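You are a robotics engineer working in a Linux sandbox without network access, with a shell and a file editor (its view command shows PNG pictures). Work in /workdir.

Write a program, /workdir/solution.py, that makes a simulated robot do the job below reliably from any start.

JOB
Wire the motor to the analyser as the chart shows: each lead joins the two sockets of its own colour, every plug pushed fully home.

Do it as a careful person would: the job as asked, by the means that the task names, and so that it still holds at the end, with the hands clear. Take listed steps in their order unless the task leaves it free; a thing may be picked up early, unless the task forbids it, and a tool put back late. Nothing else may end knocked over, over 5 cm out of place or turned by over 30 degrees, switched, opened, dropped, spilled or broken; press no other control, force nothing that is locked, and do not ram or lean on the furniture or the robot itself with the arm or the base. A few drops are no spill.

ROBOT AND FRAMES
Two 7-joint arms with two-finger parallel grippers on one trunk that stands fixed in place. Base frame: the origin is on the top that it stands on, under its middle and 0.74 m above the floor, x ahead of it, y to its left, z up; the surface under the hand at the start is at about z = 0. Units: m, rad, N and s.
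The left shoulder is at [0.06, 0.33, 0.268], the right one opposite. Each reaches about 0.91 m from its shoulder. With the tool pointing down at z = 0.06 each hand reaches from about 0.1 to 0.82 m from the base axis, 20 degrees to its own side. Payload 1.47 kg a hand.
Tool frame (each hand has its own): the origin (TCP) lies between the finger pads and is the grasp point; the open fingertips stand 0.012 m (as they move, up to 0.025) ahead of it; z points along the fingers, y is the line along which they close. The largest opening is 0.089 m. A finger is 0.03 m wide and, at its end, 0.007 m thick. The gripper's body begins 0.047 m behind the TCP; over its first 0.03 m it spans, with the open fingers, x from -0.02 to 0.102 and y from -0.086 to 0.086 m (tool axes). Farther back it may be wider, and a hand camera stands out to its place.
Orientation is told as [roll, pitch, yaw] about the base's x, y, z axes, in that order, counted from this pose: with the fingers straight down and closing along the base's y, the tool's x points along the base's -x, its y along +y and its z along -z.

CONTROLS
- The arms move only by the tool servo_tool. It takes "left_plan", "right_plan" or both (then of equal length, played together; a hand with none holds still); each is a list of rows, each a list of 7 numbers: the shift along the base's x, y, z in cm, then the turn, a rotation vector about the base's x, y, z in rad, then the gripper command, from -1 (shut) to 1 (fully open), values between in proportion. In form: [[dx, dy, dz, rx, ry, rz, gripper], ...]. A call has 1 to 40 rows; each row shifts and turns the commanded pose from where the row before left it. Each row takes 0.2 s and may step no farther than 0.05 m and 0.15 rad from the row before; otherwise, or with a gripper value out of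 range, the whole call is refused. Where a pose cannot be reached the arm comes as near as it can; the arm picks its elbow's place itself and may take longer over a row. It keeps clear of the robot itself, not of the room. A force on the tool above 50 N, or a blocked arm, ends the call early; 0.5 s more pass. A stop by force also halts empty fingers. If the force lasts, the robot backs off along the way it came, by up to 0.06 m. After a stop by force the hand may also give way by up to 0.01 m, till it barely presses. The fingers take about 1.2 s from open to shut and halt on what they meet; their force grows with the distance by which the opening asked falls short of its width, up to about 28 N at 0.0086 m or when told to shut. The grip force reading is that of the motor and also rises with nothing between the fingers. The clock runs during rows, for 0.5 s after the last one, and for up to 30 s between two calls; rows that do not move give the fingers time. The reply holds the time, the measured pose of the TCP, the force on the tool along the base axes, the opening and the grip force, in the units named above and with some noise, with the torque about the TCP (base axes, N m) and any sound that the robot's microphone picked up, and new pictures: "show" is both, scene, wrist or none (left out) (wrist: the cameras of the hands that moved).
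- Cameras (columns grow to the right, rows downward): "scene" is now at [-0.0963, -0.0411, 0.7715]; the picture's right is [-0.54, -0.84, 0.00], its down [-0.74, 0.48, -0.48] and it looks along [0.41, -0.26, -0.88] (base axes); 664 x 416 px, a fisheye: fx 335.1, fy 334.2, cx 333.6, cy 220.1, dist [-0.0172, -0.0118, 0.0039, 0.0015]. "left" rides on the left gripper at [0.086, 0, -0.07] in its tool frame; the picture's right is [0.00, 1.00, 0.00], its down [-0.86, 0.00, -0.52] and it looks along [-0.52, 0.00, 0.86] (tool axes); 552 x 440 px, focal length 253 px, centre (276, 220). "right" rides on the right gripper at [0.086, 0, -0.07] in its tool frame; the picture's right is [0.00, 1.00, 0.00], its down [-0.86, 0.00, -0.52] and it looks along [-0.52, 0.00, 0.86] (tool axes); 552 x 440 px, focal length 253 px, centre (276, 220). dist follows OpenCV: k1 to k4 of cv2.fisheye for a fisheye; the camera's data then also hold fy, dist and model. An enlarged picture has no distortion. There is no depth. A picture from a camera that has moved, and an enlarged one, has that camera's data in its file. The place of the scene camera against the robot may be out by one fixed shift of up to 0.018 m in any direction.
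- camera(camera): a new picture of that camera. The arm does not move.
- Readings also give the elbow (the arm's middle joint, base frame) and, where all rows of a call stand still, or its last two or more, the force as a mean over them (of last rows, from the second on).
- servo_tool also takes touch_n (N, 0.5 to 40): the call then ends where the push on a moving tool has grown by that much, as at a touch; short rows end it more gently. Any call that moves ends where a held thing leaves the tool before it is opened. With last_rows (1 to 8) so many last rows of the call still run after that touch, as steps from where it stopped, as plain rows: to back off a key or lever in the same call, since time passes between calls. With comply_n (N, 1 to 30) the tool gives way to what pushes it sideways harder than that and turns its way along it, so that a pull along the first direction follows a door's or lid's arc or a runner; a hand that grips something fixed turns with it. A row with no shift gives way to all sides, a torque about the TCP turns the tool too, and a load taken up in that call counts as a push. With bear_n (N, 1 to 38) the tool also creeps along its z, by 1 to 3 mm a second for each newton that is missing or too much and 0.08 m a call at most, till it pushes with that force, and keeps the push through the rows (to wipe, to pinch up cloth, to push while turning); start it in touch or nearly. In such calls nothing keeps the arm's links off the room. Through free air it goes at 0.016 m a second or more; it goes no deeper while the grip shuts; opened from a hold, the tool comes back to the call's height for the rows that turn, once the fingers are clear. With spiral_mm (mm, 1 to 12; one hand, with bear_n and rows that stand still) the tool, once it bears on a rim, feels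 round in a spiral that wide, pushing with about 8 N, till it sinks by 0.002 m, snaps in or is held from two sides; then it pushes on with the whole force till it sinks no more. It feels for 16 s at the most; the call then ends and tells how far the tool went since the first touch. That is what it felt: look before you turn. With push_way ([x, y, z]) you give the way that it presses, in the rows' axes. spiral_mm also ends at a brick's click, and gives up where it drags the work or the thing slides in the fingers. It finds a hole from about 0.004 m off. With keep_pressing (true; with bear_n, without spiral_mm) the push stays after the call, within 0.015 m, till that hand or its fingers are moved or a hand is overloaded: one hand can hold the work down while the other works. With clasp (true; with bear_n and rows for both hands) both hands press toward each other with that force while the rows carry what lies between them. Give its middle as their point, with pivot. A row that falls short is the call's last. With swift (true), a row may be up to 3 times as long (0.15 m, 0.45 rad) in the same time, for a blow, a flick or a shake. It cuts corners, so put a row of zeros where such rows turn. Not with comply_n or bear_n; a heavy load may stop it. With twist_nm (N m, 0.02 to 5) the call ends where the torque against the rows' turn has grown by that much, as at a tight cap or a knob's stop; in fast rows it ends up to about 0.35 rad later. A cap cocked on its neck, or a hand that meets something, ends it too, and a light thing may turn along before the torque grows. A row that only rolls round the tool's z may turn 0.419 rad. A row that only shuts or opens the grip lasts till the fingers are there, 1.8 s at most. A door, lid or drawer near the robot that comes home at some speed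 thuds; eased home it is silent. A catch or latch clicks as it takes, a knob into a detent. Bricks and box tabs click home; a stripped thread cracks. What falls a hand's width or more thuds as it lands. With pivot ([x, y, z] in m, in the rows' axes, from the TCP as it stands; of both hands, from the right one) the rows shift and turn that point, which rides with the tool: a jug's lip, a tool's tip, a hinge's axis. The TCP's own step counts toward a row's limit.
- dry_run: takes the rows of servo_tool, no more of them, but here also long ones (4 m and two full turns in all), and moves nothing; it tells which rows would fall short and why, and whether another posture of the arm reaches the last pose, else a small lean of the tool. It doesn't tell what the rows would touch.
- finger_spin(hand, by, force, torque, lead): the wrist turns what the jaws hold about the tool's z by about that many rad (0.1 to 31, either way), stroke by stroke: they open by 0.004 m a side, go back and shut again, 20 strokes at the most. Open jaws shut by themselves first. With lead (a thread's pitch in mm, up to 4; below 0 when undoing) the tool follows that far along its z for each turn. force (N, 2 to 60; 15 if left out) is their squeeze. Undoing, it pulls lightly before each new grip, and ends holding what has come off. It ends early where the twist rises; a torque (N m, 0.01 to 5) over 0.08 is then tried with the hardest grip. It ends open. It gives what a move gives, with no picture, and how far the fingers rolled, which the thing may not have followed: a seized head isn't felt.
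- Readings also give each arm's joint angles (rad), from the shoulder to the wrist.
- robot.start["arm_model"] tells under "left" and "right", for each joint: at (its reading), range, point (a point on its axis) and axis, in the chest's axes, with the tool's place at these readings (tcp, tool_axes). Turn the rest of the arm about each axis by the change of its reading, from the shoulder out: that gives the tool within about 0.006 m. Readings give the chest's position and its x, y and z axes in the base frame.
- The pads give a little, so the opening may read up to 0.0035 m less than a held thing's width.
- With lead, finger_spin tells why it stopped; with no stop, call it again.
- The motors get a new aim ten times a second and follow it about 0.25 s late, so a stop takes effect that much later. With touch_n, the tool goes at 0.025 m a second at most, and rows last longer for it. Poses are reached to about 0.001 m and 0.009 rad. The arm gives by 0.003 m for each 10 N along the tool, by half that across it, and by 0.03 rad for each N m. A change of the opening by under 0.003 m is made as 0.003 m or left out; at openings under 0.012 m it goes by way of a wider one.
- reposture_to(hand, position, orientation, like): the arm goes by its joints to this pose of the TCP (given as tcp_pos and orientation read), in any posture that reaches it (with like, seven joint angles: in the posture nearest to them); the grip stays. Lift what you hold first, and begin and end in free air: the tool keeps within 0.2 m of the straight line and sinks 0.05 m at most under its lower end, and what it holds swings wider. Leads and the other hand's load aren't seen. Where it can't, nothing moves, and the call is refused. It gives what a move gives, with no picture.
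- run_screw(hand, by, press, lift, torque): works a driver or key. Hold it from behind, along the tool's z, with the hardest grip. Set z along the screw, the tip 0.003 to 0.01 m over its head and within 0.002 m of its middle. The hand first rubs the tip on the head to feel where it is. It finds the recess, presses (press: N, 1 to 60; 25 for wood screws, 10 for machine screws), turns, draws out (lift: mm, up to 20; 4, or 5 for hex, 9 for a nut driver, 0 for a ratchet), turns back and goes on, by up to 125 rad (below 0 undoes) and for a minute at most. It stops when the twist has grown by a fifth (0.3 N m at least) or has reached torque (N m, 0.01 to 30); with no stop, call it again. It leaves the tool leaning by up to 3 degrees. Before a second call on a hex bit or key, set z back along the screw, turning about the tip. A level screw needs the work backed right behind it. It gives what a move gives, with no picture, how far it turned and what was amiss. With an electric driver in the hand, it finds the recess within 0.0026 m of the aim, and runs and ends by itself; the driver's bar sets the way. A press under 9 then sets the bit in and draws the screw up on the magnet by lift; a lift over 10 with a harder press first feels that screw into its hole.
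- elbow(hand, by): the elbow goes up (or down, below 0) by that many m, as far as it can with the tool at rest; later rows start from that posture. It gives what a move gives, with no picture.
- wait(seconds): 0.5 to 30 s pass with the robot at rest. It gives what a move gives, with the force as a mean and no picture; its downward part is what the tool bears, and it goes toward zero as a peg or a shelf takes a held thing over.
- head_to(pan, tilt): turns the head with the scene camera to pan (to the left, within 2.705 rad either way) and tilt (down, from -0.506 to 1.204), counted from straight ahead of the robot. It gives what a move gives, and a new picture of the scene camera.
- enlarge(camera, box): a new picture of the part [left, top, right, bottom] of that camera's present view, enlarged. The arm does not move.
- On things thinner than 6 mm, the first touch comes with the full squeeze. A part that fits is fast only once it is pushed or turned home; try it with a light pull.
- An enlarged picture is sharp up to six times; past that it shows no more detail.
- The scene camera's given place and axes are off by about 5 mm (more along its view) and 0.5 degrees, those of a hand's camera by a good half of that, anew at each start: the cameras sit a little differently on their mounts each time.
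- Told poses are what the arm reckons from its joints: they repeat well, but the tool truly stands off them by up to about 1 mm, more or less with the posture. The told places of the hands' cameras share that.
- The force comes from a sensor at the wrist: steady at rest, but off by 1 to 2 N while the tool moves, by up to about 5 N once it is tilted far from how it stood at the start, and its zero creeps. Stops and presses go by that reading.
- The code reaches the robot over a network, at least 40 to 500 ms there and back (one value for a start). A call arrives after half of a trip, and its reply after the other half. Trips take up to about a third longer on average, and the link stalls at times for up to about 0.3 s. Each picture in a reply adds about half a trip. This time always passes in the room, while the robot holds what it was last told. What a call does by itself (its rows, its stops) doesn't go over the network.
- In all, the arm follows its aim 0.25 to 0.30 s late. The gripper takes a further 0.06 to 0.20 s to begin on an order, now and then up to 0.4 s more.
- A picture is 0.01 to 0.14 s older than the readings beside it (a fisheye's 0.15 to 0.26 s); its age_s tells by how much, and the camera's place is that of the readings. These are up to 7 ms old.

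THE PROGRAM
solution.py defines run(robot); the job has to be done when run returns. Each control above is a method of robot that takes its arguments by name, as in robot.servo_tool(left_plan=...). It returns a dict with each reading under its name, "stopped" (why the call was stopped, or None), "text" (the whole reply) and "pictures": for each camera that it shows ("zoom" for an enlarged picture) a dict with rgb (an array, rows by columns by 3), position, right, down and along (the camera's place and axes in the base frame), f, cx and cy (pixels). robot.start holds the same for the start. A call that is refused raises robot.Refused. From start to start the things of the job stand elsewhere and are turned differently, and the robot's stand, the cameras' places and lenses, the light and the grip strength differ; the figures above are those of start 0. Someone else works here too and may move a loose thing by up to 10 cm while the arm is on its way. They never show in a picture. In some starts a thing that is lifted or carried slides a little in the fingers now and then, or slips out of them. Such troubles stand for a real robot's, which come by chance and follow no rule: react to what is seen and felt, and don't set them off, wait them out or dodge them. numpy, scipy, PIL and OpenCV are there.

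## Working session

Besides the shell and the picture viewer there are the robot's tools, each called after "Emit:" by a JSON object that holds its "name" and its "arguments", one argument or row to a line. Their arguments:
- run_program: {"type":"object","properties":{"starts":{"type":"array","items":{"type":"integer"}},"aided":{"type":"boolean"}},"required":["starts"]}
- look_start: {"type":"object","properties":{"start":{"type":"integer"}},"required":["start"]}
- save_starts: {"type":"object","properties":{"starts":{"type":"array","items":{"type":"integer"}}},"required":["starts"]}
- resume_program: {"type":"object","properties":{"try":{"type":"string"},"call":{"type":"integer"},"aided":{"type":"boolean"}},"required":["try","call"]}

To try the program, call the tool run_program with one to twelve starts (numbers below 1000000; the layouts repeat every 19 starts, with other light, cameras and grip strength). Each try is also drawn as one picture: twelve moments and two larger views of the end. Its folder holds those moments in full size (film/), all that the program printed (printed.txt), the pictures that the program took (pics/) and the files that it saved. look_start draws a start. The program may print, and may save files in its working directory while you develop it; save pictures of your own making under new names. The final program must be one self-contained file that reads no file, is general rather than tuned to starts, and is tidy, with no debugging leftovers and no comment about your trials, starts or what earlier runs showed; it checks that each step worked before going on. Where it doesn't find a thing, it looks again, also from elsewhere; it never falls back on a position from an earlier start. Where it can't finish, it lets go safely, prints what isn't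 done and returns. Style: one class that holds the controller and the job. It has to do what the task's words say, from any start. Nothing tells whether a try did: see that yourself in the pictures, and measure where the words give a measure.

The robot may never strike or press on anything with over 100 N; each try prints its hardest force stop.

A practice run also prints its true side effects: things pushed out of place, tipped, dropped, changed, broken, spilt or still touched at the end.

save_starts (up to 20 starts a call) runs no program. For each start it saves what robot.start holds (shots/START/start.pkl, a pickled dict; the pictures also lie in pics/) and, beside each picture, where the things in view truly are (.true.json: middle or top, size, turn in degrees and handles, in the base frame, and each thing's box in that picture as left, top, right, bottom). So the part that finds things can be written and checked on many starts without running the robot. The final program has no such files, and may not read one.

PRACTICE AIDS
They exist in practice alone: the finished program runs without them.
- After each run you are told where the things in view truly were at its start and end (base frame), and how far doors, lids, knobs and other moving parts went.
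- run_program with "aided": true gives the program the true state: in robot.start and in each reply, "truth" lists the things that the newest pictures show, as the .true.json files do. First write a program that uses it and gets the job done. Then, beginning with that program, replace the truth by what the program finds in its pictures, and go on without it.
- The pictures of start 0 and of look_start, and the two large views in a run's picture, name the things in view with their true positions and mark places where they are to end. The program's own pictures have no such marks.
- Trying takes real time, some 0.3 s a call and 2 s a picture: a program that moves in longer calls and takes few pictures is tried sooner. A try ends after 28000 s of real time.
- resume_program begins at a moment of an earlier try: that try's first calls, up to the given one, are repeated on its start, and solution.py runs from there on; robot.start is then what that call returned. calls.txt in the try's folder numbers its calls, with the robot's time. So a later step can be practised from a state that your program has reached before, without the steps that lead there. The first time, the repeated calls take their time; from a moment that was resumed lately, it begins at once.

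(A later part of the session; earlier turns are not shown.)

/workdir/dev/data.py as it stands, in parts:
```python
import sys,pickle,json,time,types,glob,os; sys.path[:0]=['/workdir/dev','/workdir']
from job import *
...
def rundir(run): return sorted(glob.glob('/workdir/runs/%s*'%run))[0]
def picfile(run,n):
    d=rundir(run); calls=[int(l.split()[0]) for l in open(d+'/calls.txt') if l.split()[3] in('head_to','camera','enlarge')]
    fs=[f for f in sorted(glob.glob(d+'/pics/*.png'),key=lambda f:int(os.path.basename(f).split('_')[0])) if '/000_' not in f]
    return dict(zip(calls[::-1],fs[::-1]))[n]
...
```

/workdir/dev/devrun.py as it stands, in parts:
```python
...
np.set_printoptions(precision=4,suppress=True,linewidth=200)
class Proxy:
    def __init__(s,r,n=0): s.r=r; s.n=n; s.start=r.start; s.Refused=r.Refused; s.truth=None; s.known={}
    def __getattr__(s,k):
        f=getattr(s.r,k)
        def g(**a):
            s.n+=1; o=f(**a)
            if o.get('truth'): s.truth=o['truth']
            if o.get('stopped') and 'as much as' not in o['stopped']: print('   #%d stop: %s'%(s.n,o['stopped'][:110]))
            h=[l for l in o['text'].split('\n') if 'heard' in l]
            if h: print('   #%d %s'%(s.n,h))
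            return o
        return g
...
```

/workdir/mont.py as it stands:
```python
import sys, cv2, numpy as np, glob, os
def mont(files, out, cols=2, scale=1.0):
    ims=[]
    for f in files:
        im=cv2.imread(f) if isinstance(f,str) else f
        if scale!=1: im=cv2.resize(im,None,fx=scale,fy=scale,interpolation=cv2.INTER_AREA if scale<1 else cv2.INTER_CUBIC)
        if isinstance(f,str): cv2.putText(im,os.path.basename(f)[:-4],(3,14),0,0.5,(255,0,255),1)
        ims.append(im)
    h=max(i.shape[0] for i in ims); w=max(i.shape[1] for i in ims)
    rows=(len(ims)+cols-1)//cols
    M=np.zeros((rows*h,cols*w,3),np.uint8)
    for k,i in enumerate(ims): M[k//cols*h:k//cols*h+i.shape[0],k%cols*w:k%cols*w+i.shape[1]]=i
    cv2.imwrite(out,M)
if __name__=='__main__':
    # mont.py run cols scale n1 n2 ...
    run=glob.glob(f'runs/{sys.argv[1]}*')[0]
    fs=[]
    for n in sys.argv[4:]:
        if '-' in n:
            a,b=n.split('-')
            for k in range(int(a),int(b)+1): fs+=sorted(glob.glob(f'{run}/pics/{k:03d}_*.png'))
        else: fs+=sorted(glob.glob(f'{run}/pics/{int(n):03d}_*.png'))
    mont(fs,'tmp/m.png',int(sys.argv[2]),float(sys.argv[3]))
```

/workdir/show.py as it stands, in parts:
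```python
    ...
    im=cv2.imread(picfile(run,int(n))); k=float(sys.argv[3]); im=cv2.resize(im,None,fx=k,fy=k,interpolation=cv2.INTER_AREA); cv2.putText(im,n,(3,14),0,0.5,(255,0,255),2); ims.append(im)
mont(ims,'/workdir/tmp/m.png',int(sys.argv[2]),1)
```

Emit:
{"name": "run_program", "arguments": {
  "starts": [38,39,51],
  "aided": true
}}

```text
start 38: the program ran to its end; ended at 1030 s after 557 calls; force stops 0; side effects: none; picture: runs/023_start38/film.png
truly, at the start (base frame, m): blue phase lead middle [0.315, -0.232, 0.004]; blue phase plug middle [0.255, -0.146, 0.006], turned 81.0 degrees; blue phase plug middle [0.248, -0.187, 0.006], turned 81.0 degrees; yellow phase lead middle [0.308, 0.246, 0.003]; yellow phase plug middle [0.211, 0.294, 0.006], turned 75.0 degrees; yellow phase plug middle [0.2, 0.253, 0.006], turned 75.0 degrees; orange phase lead middle [0.301, 0.138, 0.003]; orange phase plug middle [0.194, 0.155, 0.006], turned 92.0 degrees; orange phase plug middle [0.196, 0.113, 0.006], turned 92.0 degrees; sensor lead middle [0.254, -0.234, 0.003]; sensor plug middle [0.153, -0.196, 0.006], turned 102.0 degrees; sensor plug middle [0.161, -0.237, 0.006], turned 102.0 degrees; motor test rig middle [0.375, -0.053, 0.027], turned -91.0 degrees; wiring chart middle [0.613, -0.073, 0.133], turned -101.0 degrees
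truly, at the end (base frame, m): blue phase lead middle [0.407, -0.01, 0.083]; blue phase plug middle [0.342, 0.072, 0.054], turned -105.0 degrees; blue phase plug middle [0.466, -0.032, 0.018], turned -12.0 degrees; yellow phase lead middle [0.268, 0.196, 0.004]; yellow phase plug middle [0.204, 0.277, 0.006], turned 49.0 degrees; yellow phase plug middle [0.202, 0.257, 0.008], turned 82.0 degrees; orange phase lead middle [0.333, -0.085, 0.102]; orange phase plug middle [0.337, -0.176, 0.054], turned -161.0 degrees; orange phase plug middle [0.34, 0.012, 0.055], turned -92.0 degrees; sensor lead middle [0.371, -0.108, 0.073]; sensor plug middle [0.339, -0.086, 0.058], turned -90.0 degrees; sensor plug middle [0.291, -0.129, 0.018], turned 127.0 degrees; wiring chart middle [0.613, -0.073, 0.133], turned -101.0 degrees
h 7 [ 0.3575 -0.1692  0.0848] [-0.8 -2.4  1.5]
#499 t915   press 10 False z0 84.7 0.0:-2,-0,3 0.0:-1,-1,4 -2.2:-1,-2,3 -3.0:-2,0,5 -3.3:-2,-1,5 -5.8:-1,-0,3 -5.9:0,-2,3 -6.5:-1,0,5 -6.9:-1,1,7 -7.2:-1,-0,8 -7.7:-2,2,10 -7.6:0,-2,3
#500 t915 entered | err [-1.7 -0.5 -5. ] true yaw-73 tilt89
   #513 ['heard: snap']
#514 t936   press 30 True z0 80.2 0.0:0,-0,2 0.0:-0,1,4 0.0:-1,-0,6 -0.2:-1,1,9 -0.4:-1,1,10 -0.6:-1,2,12 -0.7:-1,2,12 -1.1:-1,1,14 -1.5:-1,1,15 -5.4:-0,-1,10 -5.3:1,-4,4
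#516 t938 IN ('orange', 'analyser') | err [-1.7 -0.5  0. ] true yaw-71 tilt90
#518 t942 == 
#522 t944 stock bla1 blu0 ora0 yel2 0.5s
#526 t954 spot [0.1909 0.2562 0.0067] h165 t-0.4 r0 [0.83 0.75] | err [0.5 0.6 0.6] true yaw165 tilt0
#526 t954 spot [0.2020 0.2970 0.0066] h165 t0.1 r-2 [0.86 0.75] | err [0.6 0.4 0.6] true yaw165 tilt0
#526 t954   seen yellow [0.1909 0.2562 0.0067] h165 t-0.4 r0 | err [0.5 0.6 0.6] true yaw165 tilt0
#526 t954   seen yellow [0.2020 0.2970 0.0066] h165 t0.1 r-2 | err [0.6 0.4 0.6] true yaw165 tilt0
#526 t954 plan ('yellow', 'motor') [0.1909 0.2562 0.0067] h165 t-0.4 r0 ('left', 28, 4, None, '') 0.2s
#528 t959 spot [0.1921 0.2567 0.0066] h165 t1.4 r3 [0.84 0.84] | err [1.7 1.1 0.9] true yaw165 tilt0
#532 t966 track [0.1918 0.2577 0.0067] h165 t0.3 r2 [0.87] | err [1.5 2.1 0.7] true yaw165 tilt0
#534 t970 track [0.1916 0.2578 0.0068] h165 t0.3 r4 [0.76] | err [1.3 2.3 0.8] true yaw165 tilt0
#535 t972 gripped w0.0128 [-18.8 0.0 29.1] b28.1 [0.2196 0.2501 0.0257]
#537 t987 carried w0.0128 [ 0.1 -0.8  0.4]
#539 t991 FAIL Run the yellow plug is not seen in the fingers ['wire:1432', 'enter:1331', 'look_at_socket:1306', 'look_in_hand:1264']
setback: the yellow plug is not seen in the fingers
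#542 t1010   touch 6 [0.2203 0.2503 0.0371] [ 0.4 -1.5  3.3]
#545 t1015 == 
#549 t1018 stock bla1 blu0 ora0 yel2 0.5s
#552 t1027 spot [0.1969 0.2848 0.0069] h139 t-0.6 r-3 [0.79 0.62] | err [0.4 1.1 0.8] true yaw139 tilt0
#552 t1027 spot [0.1925 0.2584 0.0064] h173 t4.4 r-0 [0.68 0.58] | err [ 0.4  0.2 -0.8] true yaw172 tilt5
#552 t1027   seen yellow [0.1969 0.2848 0.0069] h139 t-0.6 r-3 | err [0.4 1.1 0.8] true yaw139 tilt0
#552 t1027   seen yellow [0.1925 0.2584 0.0064] h173 t4.4 r-0 | err [ 0.4  0.2 -0.8] true yaw172 tilt5
#552 t1027 FAIL Run the yellow plug cannot be reached ['wire:1411', 'plan:1193']
setback: the yellow plug cannot be reached
#554 t1029 == 
#557 t1029 stock bla1 blu0 ora0 yel2 0.4s
#557 t1029 end 5 {'black': 3, 'blue': 1, 'orange': 1, 'yellow': 2}

start 39: the program ran to its end; ended at 1067 s after 570 calls; force stops 0; side effects: none; picture: runs/023_start39/film.png
truly, at the start (base frame, m): blue phase lead middle [0.3, -0.241, 0.003]; blue phase plug middle [0.193, -0.224, 0.006], turned 92.0 degrees; blue phase plug middle [0.195, -0.266, 0.006], turned 92.0 degrees; yellow phase lead middle [0.217, 0.189, 0.008]; yellow phase plug middle [0.109, 0.165, 0.006], turned 123.0 degrees; yellow phase plug middle [0.132, 0.13, 0.006], turned 123.0 degrees; orange phase lead middle [0.308, 0.182, 0.003]; orange phase plug middle [0.206, 0.218, 0.006], turned 82.0 degrees; orange phase plug middle [0.2, 0.177, 0.006], turned 82.0 degrees; sensor lead middle [0.301, -0.387, 0.003]; sensor plug middle [0.204, -0.344, 0.006], turned 77.0 degrees; sensor plug middle [0.195, -0.385, 0.006], turned 77.0 degrees; wiring chart middle [0.56, -0.043, 0.133], turned -92.0 degrees; motor test rig middle [0.341, -0.043, 0.027], turned -89.0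 degrees
truly, at the end (base frame, m): blue phase lead middle [0.271, -0.012, 0.065]; blue phase plug middle [0.305, -0.107, 0.055], turned -125.0 degrees; yellow phase lead middle [0.27, 0.055, 0.094]; yellow phase plug middle [0.256, 0.047, 0.018], turned -84.0 degrees; orange phase lead middle [0.312, -0.049, 0.083]; orange phase plug middle [0.306, -0.167, 0.055], turned -152.0 degrees; orange phase plug middle [0.304, 0.021, 0.054], turned -90.0 degrees; sensor lead middle [0.253, -0.025, 0.129]; sensor plug middle [0.305, -0.075, 0.057], turned -91.0 degrees; sensor plug middle [0.304, -0.012, 0.057], turned -89.0 degrees
not where it was seen
#530 t996 == 
#534 t998 stock bla0 blu0 ora0 yel2c 0.3s
#537 t1008 spot [0.2577 0.0537 0.0134] h129 t72.8 r-67 [0.16 0.39] | err [4.5 3.4 6. ] true yaw2 tilt42
#537 t1008 spot [0.2526 0.0296 0.1006] h-162 t58.6 r12 [0.11 0.42] | err [-46.5 -19.8  51.1] true yaw-4 tilt90
#537 t1008   seen yellow [0.2577 0.0537 0.0134] h129 t72.8 r-67 | err [4.5 3.4 6. ] true yaw2 tilt42
#537 t1008   seen yellow [0.2526 0.0296 0.1006] h-162 t58.6 r12 | err [-46.5 -19.8  51.1] true yaw-4 tilt90
#537 t1008 plan ('yellow', 'motor') [0.2526 0.0296 0.1006] h-162 t58.6 r12 ('left', 35, 8, None, '') 0.1s
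#539 t1013 spot [0.2466 0.0504 0.0075] h163 t27.9 r4 [0.61 0.07] | err [ 0.  -0.2 -4.8] true yaw2 tilt42
#539 t1013 FAIL Run the yellow plug is not where it was seen ['wire:1417']
setback: the yellow plug is not where it was seen
#541 t1016 == 
#545 t1019 stock bla0 blu0 ora0 yel2 0.3s
#548 t1029 spot [0.2470 0.0558 0.0104] h158 t43.9 r11 [0.17 0.69] | err [-1.3  5.1  0.3] true yaw2 tilt42
#548 t1029 spot [0.2764 0.0418 0.0225] h153 t63.2 r-9 [0.11 0.14] | err [25.4 -8.2 14.5] true yaw2 tilt42
#548 t1029   seen yellow [0.2470 0.0558 0.0104] h158 t43.9 r11 | err [-1.3  5.1  0.3] true yaw2 tilt42
#548 t1029   seen yellow [0.2764 0.0418 0.0225] h153 t63.2 r-9 | err [25.4 -8.2 14.5] true yaw2 tilt42
#548 t1029 plan ('yellow', 'motor') [0.2470 0.0558 0.0104] h158 t43.9 r11 ('left', -70, 7, '[0.1900 0.1400 0.0065] h90 t-0.0 r-0', 'LETGO') 5.2s
#551 t1041 spot [0.2474 0.0499 0.0101] h159 t41.9 r10 [0.84 0.26] | err [-0.6 -0.8 -0.2] true yaw2 tilt42
#555 t1047 track [0.2484 0.0492 0.0101] h160 t42.0 r12 [0.57] | err [ 0.4 -1.3 -0.2] true yaw3 tilt43
#556 t1050   touch 7 [0.2459 0.0507 0.0618] [-0.2  1.   1.6]
#557 t1050 track [0.2480 0.0489 0.0101] h162 t42.0 r17 [0.73] | err [ 0.1 -1.5 -0.2] true yaw0 tilt43
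#558 t1052   touch 7 [0.2461 0.0501 0.0615] [0.1 1.3 1.5]
#559 t1052 track [0.2480 0.0493 0.0101] h162 t41.8 r19 [0.71] | err [ 0.1 -1.  -0.3] true yaw-1 tilt43
#560 t1054   touch 7 [0.246  0.0499 0.0616] [-0.3  1.4  1.9]
#561 t1054 track [0.2479 0.0490 0.0100] h162 t41.7 r20 [0.76] | err [ 0.  -1.3 -0.3] true yaw-1 tilt43
#562 t1056   touch 7 [0.2461 0.0498 0.0616] [0.1 1.  1.7]
#562 t1056 FAIL Run the fingers do not get beside the yellow plug ['wire:1418', 'fetch:1246', 'settle:1225']
setback: the fingers do not get beside the yellow plug
#565 t1060 == 
#570 t1065 stock bla0 blu0 ora0 yel2 0.3s
#570 t1065 end 6 {'black': 0, 'blue': 0, 'orange': 0, 'yellow': 7}

start 51: the program ran to its end; ended at 812 s after 456 calls; force stops 0; side effects: none; picture: runs/023_start51/film.png
truly, at the start (base frame, m): blue phase lead middle [0.265, -0.204, 0.005]; blue phase plug middle [0.156, -0.189, 0.006], turned 112.0 degrees; blue phase plug middle [0.171, -0.228, 0.006], turned 112.0 degrees; yellow phase lead middle [0.298, 0.301, 0.003]; yellow phase plug middle [0.193, 0.276, 0.006], turned 114.0 degrees; yellow phase plug middle [0.21, 0.238, 0.006], turned 114.0 degrees; orange phase lead middle [0.336, 0.165, 0.003]; orange phase plug middle [0.228, 0.169, 0.006], turned 99.0 degrees; orange phase plug middle [0.235, 0.127, 0.006], turned 99.0 degrees; sensor lead middle [0.269, -0.254, 0.003]; sensor plug middle [0.169, -0.288, 0.006], turned 120.0 degrees; sensor plug middle [0.189, -0.324, 0.006], turned 120.0 degrees; motor test rig middle [0.39, -0.04, 0.027], turned -83.0 degrees; wiring chart middle [0.641, -0.013, 0.133], turned -96.0 degrees
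truly, at the end (base frame, m): blue phase lead middle [0.408, -0.057, 0.035]; blue phase plug middle [0.362, -0.108, 0.054], turned -74.0 degrees; blue phase plug middle [0.505, -0.139, 0.007], turned -130.0 degrees; yellow phase lead middle [0.339, -0.037, 0.133]; yellow phase plug middle [0.366, -0.138, 0.054], turned 150.0 degrees; yellow phase plug middle [0.344, 0.049, 0.054], turned -83.0 degrees; orange phase lead middle [0.264, 0.219, 0.005]; orange phase plug middle [0.166, 0.178, 0.006], turned 115.0 degrees; orange phase plug middle [0.168, 0.18, 0.02], turned 105.0 degrees; sensor lead middle [0.242, -0.239, 0.009]; sensor plug middle [0.162, -0.277, 0.015], turned 127.0 degrees; sensor plug middle [0.159, -0.307, 0.006], turned 118.0 degrees
 gripped w0.0128 [-18.4 0.0 29.5] b34.6 [0.2046 0.2337 0.0279]
#387 t696 FAIL Run no way to the socket ['wire:1429']
setback: no way to the socket
#391 t701 == 
#396 t705 stock bla1 blu0 ora2c yel1 0.8s
#399 t714 spot [0.1865 0.2526 0.0065] h136 t3.0 r-1 [0.83 0.79] | err [ 2.7 -0.4 -0. ] true yaw45 tilt4
#399 t714   seen yellow [0.1865 0.2526 0.0065] h136 t3.0 r-1 | err [ 2.7 -0.4 -0. ] true yaw45 tilt4
#399 t714 plan ('yellow', 'analyser') [0.1865 0.2526 0.0065] h136 t3.0 r-1 ('right', 43, 11, None, '') 0.5s
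#401 t717 spot [0.1832 0.2542 0.0065] h137 t4.8 r-3 [0.83 0.83] | err [-0.5  1.4  0.3] true yaw45 tilt4
#405 t723 track [0.1837 0.2542 0.0066] h137 t4.2 r-3 [0.86] | err [-0.1  1.4  0.3] true yaw45 tilt4
#407 t727 track [0.1838 0.2543 0.0065] h137 t6.6 r-4 [0.84] | err [0.  1.4 0.7] true yaw45 tilt4
#409 t729 track [0.1839 0.2543 0.0065] h137 t6.6 r-4 [0.8] | err [0.1 1.4 0.7] true yaw45 tilt4
#410 t731 gripped w0.0128 [-19.2 0.0 27.6] b42.9 [0.2016 0.2363 0.0288]
#412 t754 carried w0.0128 [ 2.1 -1.3  0. ]
#414 t757 look [-19.2 0.4 26.0] b43.3  err [ 0.3 -0.7  0.8] true yaw243 tilt87 rig [-2.7  0.2 -0.1] tip [ 1.6 -0.7 16.9] [0.15 0.17 0.55 0.44]
#416 t764   touch 4 [ 0.3712 -0.1473  0.085 ] [ 1.9 -1.5  1.1]
#419 t768 look [-19.2 0.4 25.8] b43.4  err [-0.  -1.   0.7] true yaw242 tilt87 rig [-4.6  0.8  0.1] tip [ 3.8 -1.8  3.5] [0.33 0.59 0.6  0.47]
#421 t770 look [-19.3 0.4 25.9] b43.6  err [ 0.1 -1.2  0.8] true yaw243 tilt87 rig [-4.3  0.6  0.1] tip [ 3.8 -1.8  3.7] [0.34 0.56 0.61 0.5 ]
#423 t773 look [-19.3 0.6 25.9] b43.8  err [ 0.2 -0.4  1.3] true yaw243 tilt88 rig [-4.4  0.8  0.1] tip [ 3.4 -3.2  4.2] [0.34 0.59 0.62 0.51]
#424 t778   touch 7 [ 0.383  -0.1468  0.0767] [ 2.1 -1.  -0.3]
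#430 t786   press 10 False z0 76.7 0.0:-1,-0,3 0.0:-1,-0,6 0.0:-1,1,8 -0.4:-2,-1,10 -0.8:-1,0,12 -0.7:1,2,0
#431 t786 entered | err [ 0.3 -0.2 -5. ] true yaw243 tilt88
   #441 ['heard: snap']
#442 t802   press 30 True z0 80.4 0.0:0,1,4 0.0:-1,0,6 -0.1:-1,0,9 -0.3:-0,0,10 -0.8:-1,-0,13 -1.3:-2,-1,15 -5.3:-0,1,8 -5.2:2,2,0
#444 t803 IN ('yellow', 'analyser') | err [-0.7  0.8  0. ] true yaw240 tilt89
#446 t806 == 
#450 t808 stock bla1 blu0 ora1 yel0 0.5s
#451 t808 FAIL Ref it found no way there; nothing moved ['wire:1410', 'inspect:1000', 'close_views:990', 'look_from:779', 'go_to:745', 'travel:725']
setback: it found no way there; nothing moved
#453 t811 == 
#456 t811 stock bla2c blu0 ora2c yel0 0.5s
#456 t811 end 4 {'black': 3, 'blue': 2, 'orange': 1, 'yellow': 1}
```

```bash
cd /workdir; python3 - <<'EOF'
f='dev/devrun.py'; s=open(f).read()
s=s.replace("class Proxy:","LOG=[]\ndef print(*a,**k):\n    import builtins\n    if not LOG: LOG.append(open('log.txt','w'))\n    builtins.print(*a,file=LOG[0],flush=True)\njob.print=lambda *a:None\nclass Proxy:",1)
open(f,'w').write(s)
EOF
cat > lg.sh <<'EOF'
#!/bin/sh
# lg.sh RUN [pattern] [width] [from] [to]
d=$(ls -d runs/$1 runs/$1* 2>/dev/null | head -1); f=$d/log.txt; [ -f $f ] || f=$d/printed.txt
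awk -v a=${4:-0} -v b=${5:-99999} '{n=$1; sub("#","",n)} n+0>=a && n+0<=b' $f | grep -E "${2:-FAIL|IN |end|stop|plan}" | sed -E "s/  +/ /g; s/true //; s/0\.([0-9]{3})[0-9]/.\1/g; s/ t[0-9]+ / /; s/'//g; s/, None, \)/)/; s/FAIL Run/FAIL/; s/:[0-9]+(,|\])/\1/g" | cut -c1-${3:-150}
EOF
for r in 023_start38 023_start39 023_start51; do echo $r; ./lg.sh $r "FAIL|IN |plan" 135; done
```

```text
023_start38
#24 plan (blue, analyser) [.243 -.144 .006] h170 t-0.4 r3 (left, 90, 10, [.190 -.130 .006] h-90 t-0.0 r-0, ) 0.7s
#39 FAIL the fingers have not shut on the blue plug [wire, change_grip, shut_on]
#51 plan (black, analyser) [.138 -.198 .007] h-170 t-2.2 r-2 (right, 43, 6) 0.2s
#57 FAIL the arms way is not free [wire, fetch, settle, glide]
#67 plan (black, analyser) [.138 -.199 .007] h-170 t-2.5 r-2 (right, 35, 2) 0.2s
#115 IN (black, analyser) | err [ 0. -0.6 -0.5] yaw-1 tilt86
#124 plan (black, motor) [.149 -.194 .005] h-139 t9.4 r-0 (right, 28, 11) 0.1s
#127 FAIL the arms way is not free [wire, fetch, glide]
#136 plan (black, motor) [.149 -.194 .005] h-139 t9.1 r-1 (right, 70, 10, [.130 -.160 .006] h-135 t-0.0 r-0, ) 0.2s
#158 FAIL the black plug does not stay in its place [wire, change_grip]
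#169 plan (blue, analyser) [.180 -.142 .007] h-113 t1.8 r-20 (right, 35, 11) 0.0s
#268 IN (blue, analyser) | err [-1.6 -0.6 -1. ] yaw-29 tilt88
#277 plan (blue, motor) [.379 -.250 .006] h104 t-0.1 r2 (right, 35, 12) 0.1s
#331 IN (blue, motor) | err [-1.1 0.4 0. ] yaw-15 tilt89
#340 plan (orange, motor) [.185 .113 .007] h-178 t-2.6 r-1 (right, 90, 10, [.130 .110 .006] h-158 t-0.0 r-0, ) 0.4s
#421 IN (orange, motor) | err [-1.2 0.4 -1. ] yaw-2 tilt89
#430 plan (orange, analyser) [.235 .071 .007] h121 t-1.3 r-1 (right, 90, 10, [.160 .110 .006] h112 t-0.0 r-0, ) 0.3s
#454 FAIL the orange plug does not stay in its place [wire, change_grip]
#468 plan (orange, analyser) [.183 .067 .007] h137 t-1.1 r-2 (left, 43, 7) 0.1s
#516 IN (orange, analyser) | err [-1.7 -0.5 0. ] yaw-71 tilt90
#526 plan (yellow, motor) [.190 .256 .006] h165 t-0.4 r0 (left, 28, 4) 0.2s
#539 FAIL the yellow plug is not seen in the fingers [wire, enter, look_at_socket, look_in_hand]
#552 FAIL the yellow plug cannot be reached [wire, plan]
023_start39
#24 plan (black, analyser) [.191 -.339 .006] h168 t-0.1 r-1 (right, 35, 11) 0.1s
#115 IN (black, analyser) | err [ 0.5 2. -0.5] yaw1 tilt88
#124 plan (black, motor) [.190 -.308 .006] h-132 t6.9 r-2 (right, 35, 8) 0.1s
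#166 IN (black, motor) | err [ 1.7 2.5 -0.5] yaw1 tilt85
#175 plan (blue, analyser) [.183 -.222 .006] h-178 t2.5 r-5 (right, 43, 2) 0.3s
#214 IN (blue, analyser) | err [ 0.8 1. -0. ] yaw-31 tilt89
#223 plan (blue, motor) [.162 -.261 .006] h-166 t9.5 r3 (right, 35, 11) 0.1s
#268 IN (blue, motor) | err [ 0.7 3. -0. ] yaw17 tilt90
#278 plan (yellow, motor) [.123 .122 .006] h-147 t-0.4 r-2 (left, 35, 11) 0.1s
#358 FAIL the yellow plug does not go home [wire, push_home]
#368 plan (orange, motor) [.189 .176 .007] h171 t-2.4 r0 (left, 43, 7) 0.3s
#407 IN (orange, motor) | err [ 0.4 2. -0. ] yaw0 tilt89
#416 plan (orange, analyser) [.184 .217 .007] h145 t-1.5 r-1 (right, 43, 9) 0.8s
#460 IN (orange, analyser) | err [ 0.5 2. -1. ] yaw-61 tilt89
#469 plan (yellow, motor) [.250 .051 .011] h158 t53.4 r-5 (left, 35, 5) 0.5s
#471 FAIL no room for the fingers at the yellow plug [wire, fetch]
#480 plan (yellow, motor) [.249 .045 .012] h163 t58.4 r-3 (left, 43, 4) 0.5s
#493 FAIL the fingers do not get beside the yellow plug [wire, fetch, settle]
#503 plan (yellow, motor) [.248 .052 .011] h159 t49.2 r-1 (right, 70, 11, [.160 .020 .006] h112 t-0.0 r-0, ) 0.6s
#516 FAIL the fingers do not get beside the yellow plug [wire, fetch, settle]
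#526 plan (yellow, motor) [.232 .050 .045] h153 t54.7 r-3 (left, 35, 8) 0.1s
#528 FAIL the yellow plug is not where it was seen [wire]
#537 plan (yellow, motor) [.252 .029 .100] h-162 t58.6 r12 (left, 35, 8) 0.1s
#539 FAIL the yellow plug is not where it was seen [wire]
#548 plan (yellow, motor) [.247 .055 .010] h158 t43.9 r11 (left, -70, 7, [.190 .140 .006] h90 t-0.0 r-0, LETGO) 5.2s
#562 FAIL the fingers do not get beside the yellow plug [wire, fetch, settle]
023_start51
#24 plan (blue, analyser) [.145 -.191 .006] h-158 t0.7 r-5 (right, 35, 10) 0.1s
#64 IN (blue, analyser) | err [-0.5 0.5 0. ] yaw9 tilt89
#73 plan (blue, motor) [.157 -.219 .006] h-138 t13.7 r-1 (right, 35, 7) 0.1s
#77 FAIL the arms way is not free [wire, fetch, glide]
#87 plan (blue, motor) [.154 -.212 .006] h-143 t11.3 r-3 (right, 43, 11) 0.1s
#93 FAIL the arms way is not free [wire, fetch, settle, glide]
#103 plan (blue, motor) [.153 -.206 .006] h-148 t15.8 r-3 (right, 28, 12) 0.1s
#149 IN (blue, motor) | err [-1.9 2.1 0. ] yaw188 tilt89
#158 plan (black, analyser) [.157 -.292 .006] h-150 t-0.3 r-2 (right, 35, 10) 0.1s
#242 FAIL the black plug does not find its socket [wire, enter]
#255 plan (black, analyser) [.159 -.292 .005] h-137 t16.3 r-0 (right, 43, 7) 0.1s
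#275 FAIL the arms way is not free [wire, enter, glide]
#288 plan (orange, motor) [.227 .124 .007] h-171 t-1.4 r-4 (right, 90, 10, [.160 .170 .006] h-158 t-0.0 r-0, ) 0.8s
#312 FAIL the orange plug does not stay in its place [wire, change_grip]
#323 plan (yellow, motor) [.203 .232 .006] h-156 t-1.0 r-0 (left, 35, 11) 0.0s
#368 IN (yellow, motor) | err [-1.2 1.3 0. ] yaw6 tilt89
#377 plan (yellow, analyser) [.186 .252 .006] h136 t2.9 r-1 (left, 35, 10) 0.0s
#387 FAIL no way to the socket [wire]
#399 plan (yellow, analyser) [.186 .252 .006] h136 t3.0 r-1 (right, 43, 11) 0.5s
#444 IN (yellow, analyser) | err [-0.7 0.8 0. ] yaw240 tilt89
#451 FAIL Ref it found no way there; nothing moved [wire, inspect, close_views, look_from, go_to, travel]
```

```bash
cd /workdir; cat > sc.py <<'EOF'
# sc.py RUN cols scale from to : crops of the whole-scene pictures
import sys; sys.path.insert(0,'/workdir/dev')
from data import *
run=sys.argv[1]; d=rundir(run); ims=[]; k=float(sys.argv[3])
if len(sys.argv)==6 and int(sys.argv[5])-int(sys.argv[4])>12: N=[int(l.split()[0]) for l in open(d+'/calls.txt') if l.split()[3]=='camera' and int(sys.argv[4])<=int(l.split()[0])<=int(sys.argv[5])]
else: N=list(map(int,sys.argv[4:]))
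for n in N:
    im=cv2.imread(picfile(run,n))[50:320,180:500]; im=cv2.resize(im,None,fx=k,fy=k,interpolation=cv2.INTER_CUBIC); cv2.putText(im,str(n),(3,14),0,0.5,(255,0,255),2); ims.append(im)
mont(ims,'/workdir/tmp/m.png',int(sys.argv[2]),1)
EOF
python3 sc.py 023_start38 4 1.25 100 430
```

```text
(no output)
```

View /workdir/tmp/m.png

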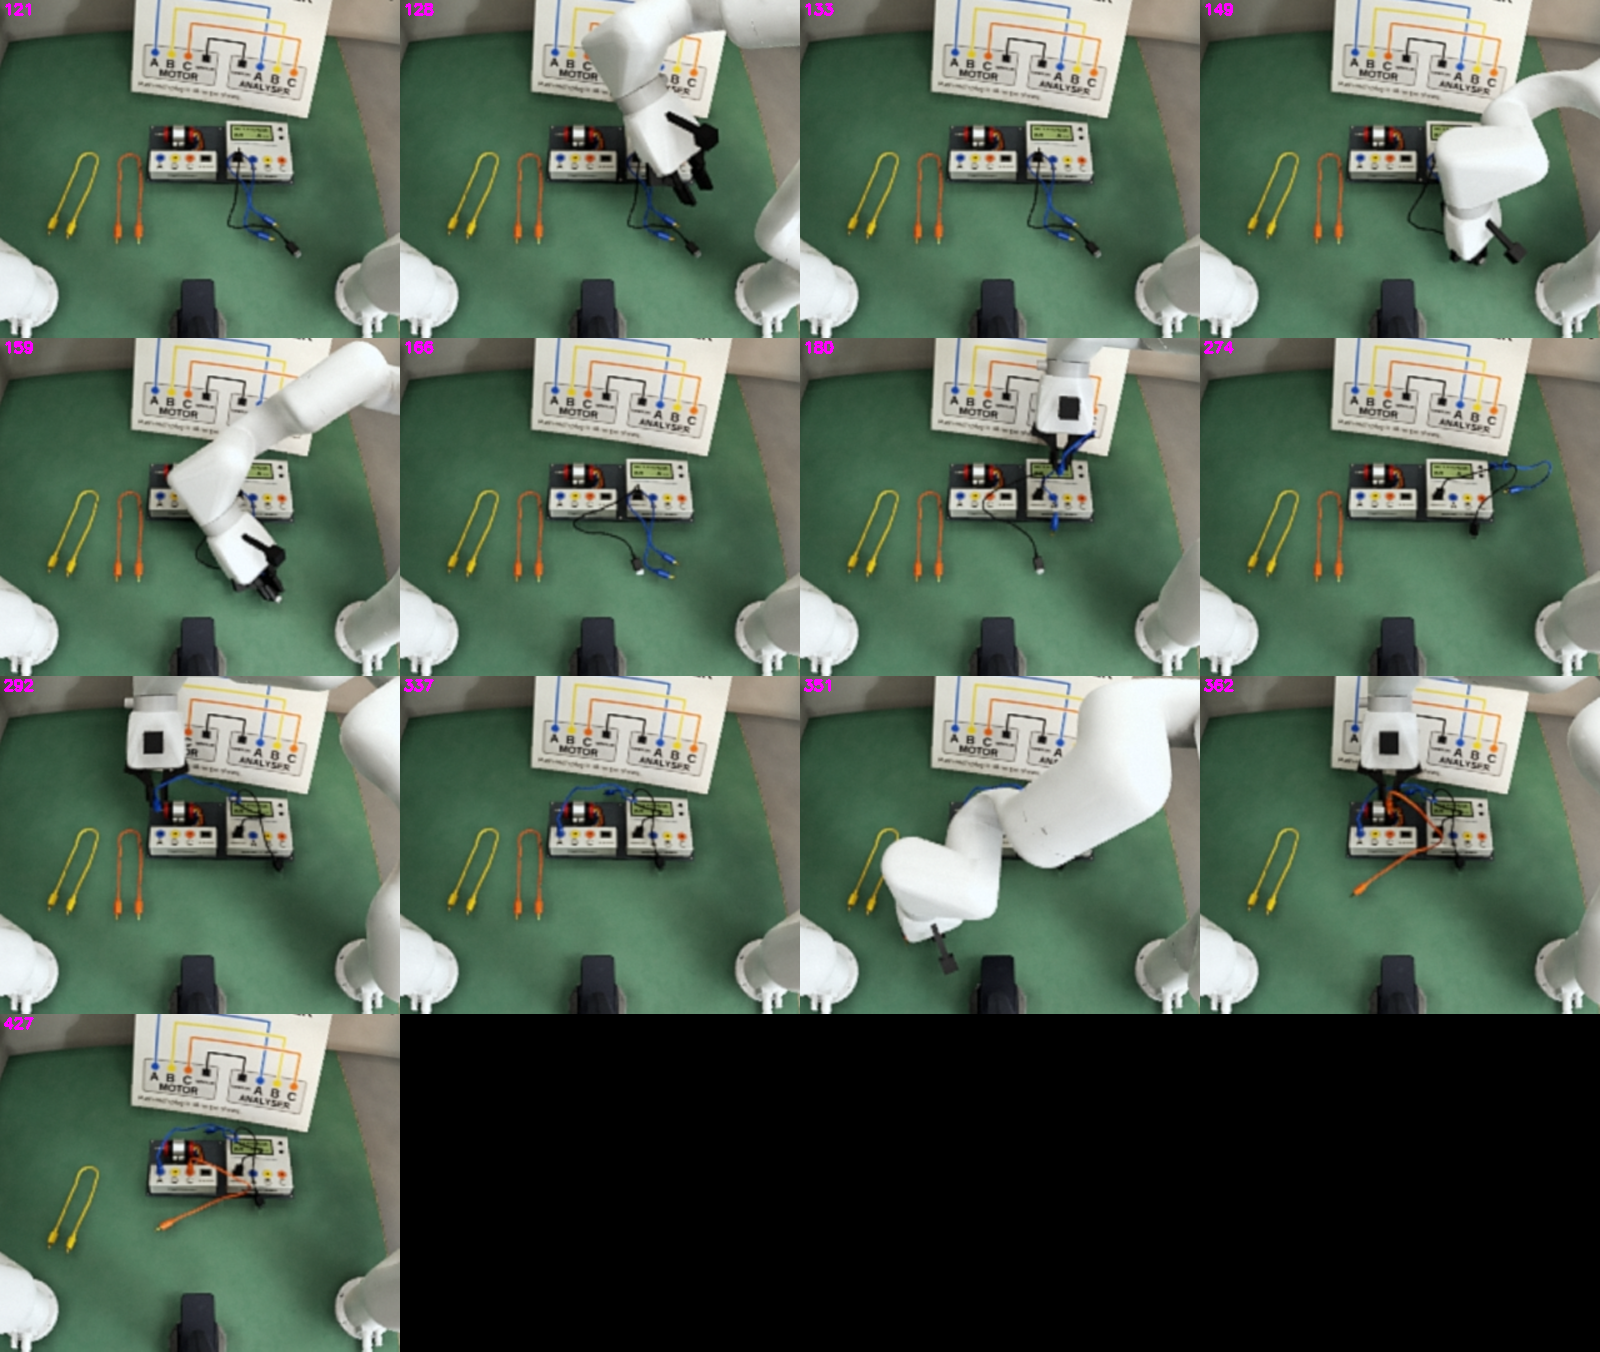

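```bash
cd /workdir; ./lg.sh 023_start38 . 150 169 275 | grep -v "press 10\|touch 7" | cut -c1-140 | tail -32; sed -n 266,273p runs/023_start38/calls.txt | cut -c1-100; python3 - <<'EOF'
import sys; sys.path.insert(0,'/workdir/dev')
from data import *
ims=[]
for run,n in (('023_start38',180),('023_start38',292),('023_start38',362)):
    im=cv2.imread(picfile(run,n))[50:240,250:450]; ims.append(cv2.resize(im,None,fx=2.4,fy=2.4,interpolation=cv2.INTER_CUBIC))
for n in (175,177,268): 
    try: ims.append(cv2.resize(cv2.imread(picfile('023_start38',n)),None,fx=.85,fy=.85))
    except KeyError: print(n)
mont(ims,'tmp/m.png',3,1)
EOF
```

```text
#169 seen blue [.211 -.154 .006] h-122 t10.3 r-12 | err [-1.5 -0.7 0.4] yaw235 tilt9
#169 seen blue [.180 -.142 .007] h-113 t1.8 r-20 | err [-1.9 0.2 0.3] yaw248 tilt0
#169 plan (blue, analyser) [.180 -.142 .007] h-113 t1.8 r-20 (right, 35, 11) 0.0s
#171 spot [.180 -.142 .007] h-112 t0.4 r-21 [0.79 0.77] | err [-2.3 -0.1 0.1] yaw248 tilt0
#175 track [.179 -.142 .007] h-112 t0.4 r-21 [0.87] | err [-2.8 -0.4 0.1] yaw248 tilt0
#177 track [.179 -.142 .007] h-112 t1.5 r-20 [0.77] | err [-2.8 -0.5 0.3] yaw248 tilt0
#178 gripped w.013 [-20.3 0.0 29.4] b33.8 [ .190 -.116 .028]
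#180 carried w.013 [-2. -1.2 1.6]
#182 look [-20.4 1.1 26.9] b33.8 err [-0.1 -0.7 0.5] yaw-27 tilt90 rig [-0.8 0.2 -0.1] tip [ 0.2 -2.4 18.6] [0.12 0.17 0.68 0.48]
#184 touch 4 [ .346 -.115 0.087 ] [-1.5 -2.7 3.9]
#187 look [-20.4 1.7 27.1] b33.5 err [-0. -2. 1.] yaw-28 tilt89 rig [-0.7 -0. 0.3] tip [ 3. -0.2 4.7] [0.26 0.2 0.75 0.55]
#189 look [-20.5 1.3 27.0] b33.4 err [-0.2 -1.6 0.2] yaw-28 tilt89 rig [-0.5 0.2 0.3] tip [ 3.7 -0. 4.9] [0.28 0.22 0.74 0.52]
#191 look [-20.5 1.6 27.1] b33.4 err [-0.3 -1.7 0.5] yaw-28 tilt89 rig [-0.5 -0.1 0.3] tip [3.7 0.2 4.2] [0.28 0.25 0.73 0.5 ]
#200 look [-20.6 1.4 27.2] b33.4 err [-0.4 -1.1 0.6] yaw-28 tilt89 rig [-0.4 0. 0.2] tip [5.5 0.6 4.4] [0.29 0.25 0.73 0.49]
#202 look [-20.6 1.7 27.3] b33.4 err [-0.6 -1. 0.5] yaw-28 tilt90 rig [-0.4 -0. 0.1] tip [ 5.1 -0.4 4.4] [0.27 0.23 0.73 0.5 ]
#204 look [-20.7 1.6 27.0] b33.5 err [-0.6 -1.8 0. ] yaw-28 tilt89 rig [-0.7 0.2 0.3] tip [ 5.5 -0.3 4.7] [0.27 0.22 0.74 0.49]
#213 look [-20.7 1.7 27.4] b33.3 err [-0.7 -1.3 0.8] yaw-28 tilt89 rig [-0.5 -0.1 0.2] tip [2.2 0.4 4.6] [0.28 0.21 0.73 0.54]
#215 look [-20.7 1.6 27.5] b33.2 err [-0.9 -1.4 -0.1] yaw-28 tilt89 rig [-0.3 -0. 0.2] tip [1.9 0.2 4.7] [0.31 0.24 0.72 0.54]
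#224 look [-20.8 1.5 27.5] b33.1 err [-0.4 -1.1 0.2] yaw-28 tilt89 rig [-0.4 -0.1 0.3] tip [5.5 0.8 3.9] [0.31 0.29 0.73 0.48]
#226 look [-20.8 1.2 27.1] b33.0 err [-0.6 -1.4 0.5] yaw-28 tilt89 rig [-0.6 0.2 0.3] tip [6.4 0.3 4.2] [0.3 0.24 0.73 0.49]
#228 look [-20.8 1.4 27.5] b33.0 err [-0.5 -0.9 0.5] yaw-28 tilt89 rig [-0.8 0.1 0.1] tip [ 7.7 -0.4 5.4] [0.3 0.26 0.73 0.5 ]
#237 look [-20.9 1.5 27.6] b32.9 err [-1. -1.5 0.7] yaw-29 tilt89 rig [-0.4 -0.2 0.3] tip [1. 0.4 4.4] [0.26 0.21 0.72 0.53]
#239 look [-20.9 1.3 27.3] b33.0 err [-0.1 -1.6 0.2] yaw-28 tilt89 rig [-0.4 -0.2 0.5] tip [-0.1 -0. 4.7] [0.26 0.19 0.71 0.54]
#241 look [-20.9 1.2 27.3] b32.9 err [-0.4 -1.1 0.2] yaw-29 tilt89 rig [-0.5 0.1 0.4] tip [0.7 0.6 3.8] [0.25 0.24 0.72 0.52]
#254 entered | err [-1.6 -0.6 -6. ] yaw-29 tilt89
 #265 [heard: snap]
#266 press 30 True z0 82.1 0.0,1,4 -0.5,1,4 -0.8:-0,-1,6 -1.1:-1,-0,9 -1.6:-2,-0,11 -2.5:-1,-0,13 -2.7:-1,-1,14 -6.0,-0,9 -5.9,1,1
#268 IN (blue, analyser) | err [-1.6 -0.6 -1. ] yaw-29 tilt88
 #269 [heard: pop]
#270 == 
 #271 [heard: thud]
#274 stock bla1 blu1 ora2 yel2 0.8s
266 475.6 s servo_tool
267 477.2 s servo_tool
268 477.5 s enlarge
269 479.5 s servo_tool
270 480.8 s wait
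271 483.2 s reposture_to
272 483.5 s enlarge
273 484.0 s enlarge
```

View /workdir/tmp/m.png

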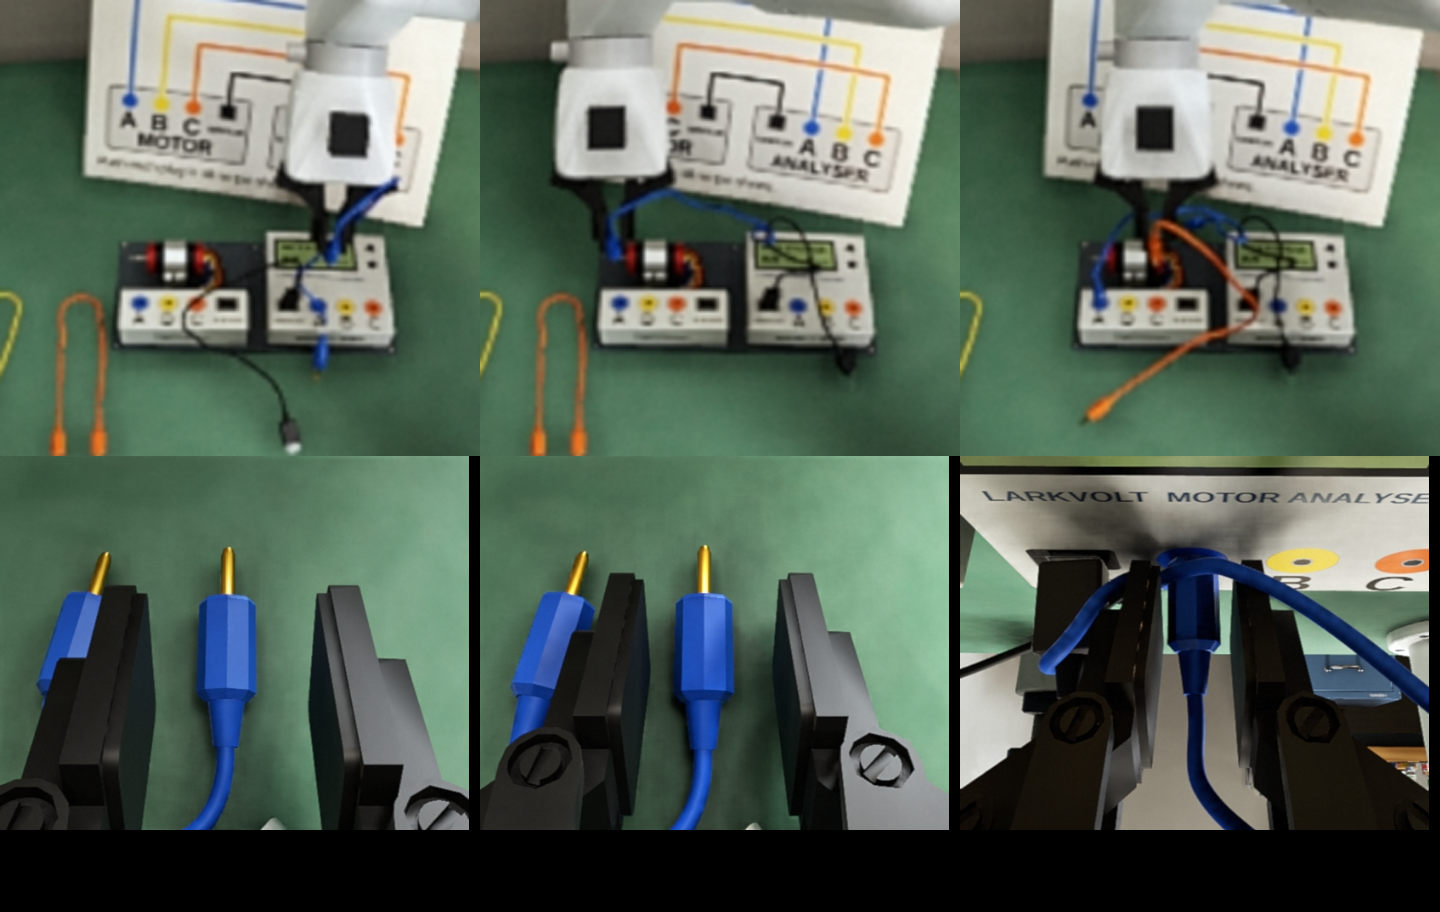

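```bash
cd /workdir; grep -h "pop\|thud" runs/023_*/printed.txt | tr '\n' ' '; cat > ca.py <<'EOF'
# ca.py cols RUN... : the scene pictures after each carry
import sys; sys.path.insert(0,'/workdir/dev')
from data import *
ims=[]
for run in sys.argv[2:]:
    d=rundir(run); f=d+'/log.txt' if os.path.exists(d+'/log.txt') else d+'/printed.txt'
    L=open(f).read().split('\n')
    for k,l in enumerate(L):
        if ' carried ' in l and not any(' laid ' in m for m in L[k:k+3]):
            n=int(l.split()[0][1:]); im=cv2.imread(picfile(run,n))[60:300,220:460]; im=cv2.resize(im,None,fx=1.25,fy=1.25,interpolation=cv2.INTER_CUBIC); cv2.putText(im,run[-2:]+':%d'%n,(3,14),0,0.5,(255,0,255),2); ims.append(im)
mont(ims,'/workdir/tmp/m.png',int(sys.argv[1]),1)
EOF
python3 ca.py 5 023_start39 023_start51
```

```text
   #269 ['heard: pop']    #271 ['heard: thud']    #150 ['heard: pop'] 
```

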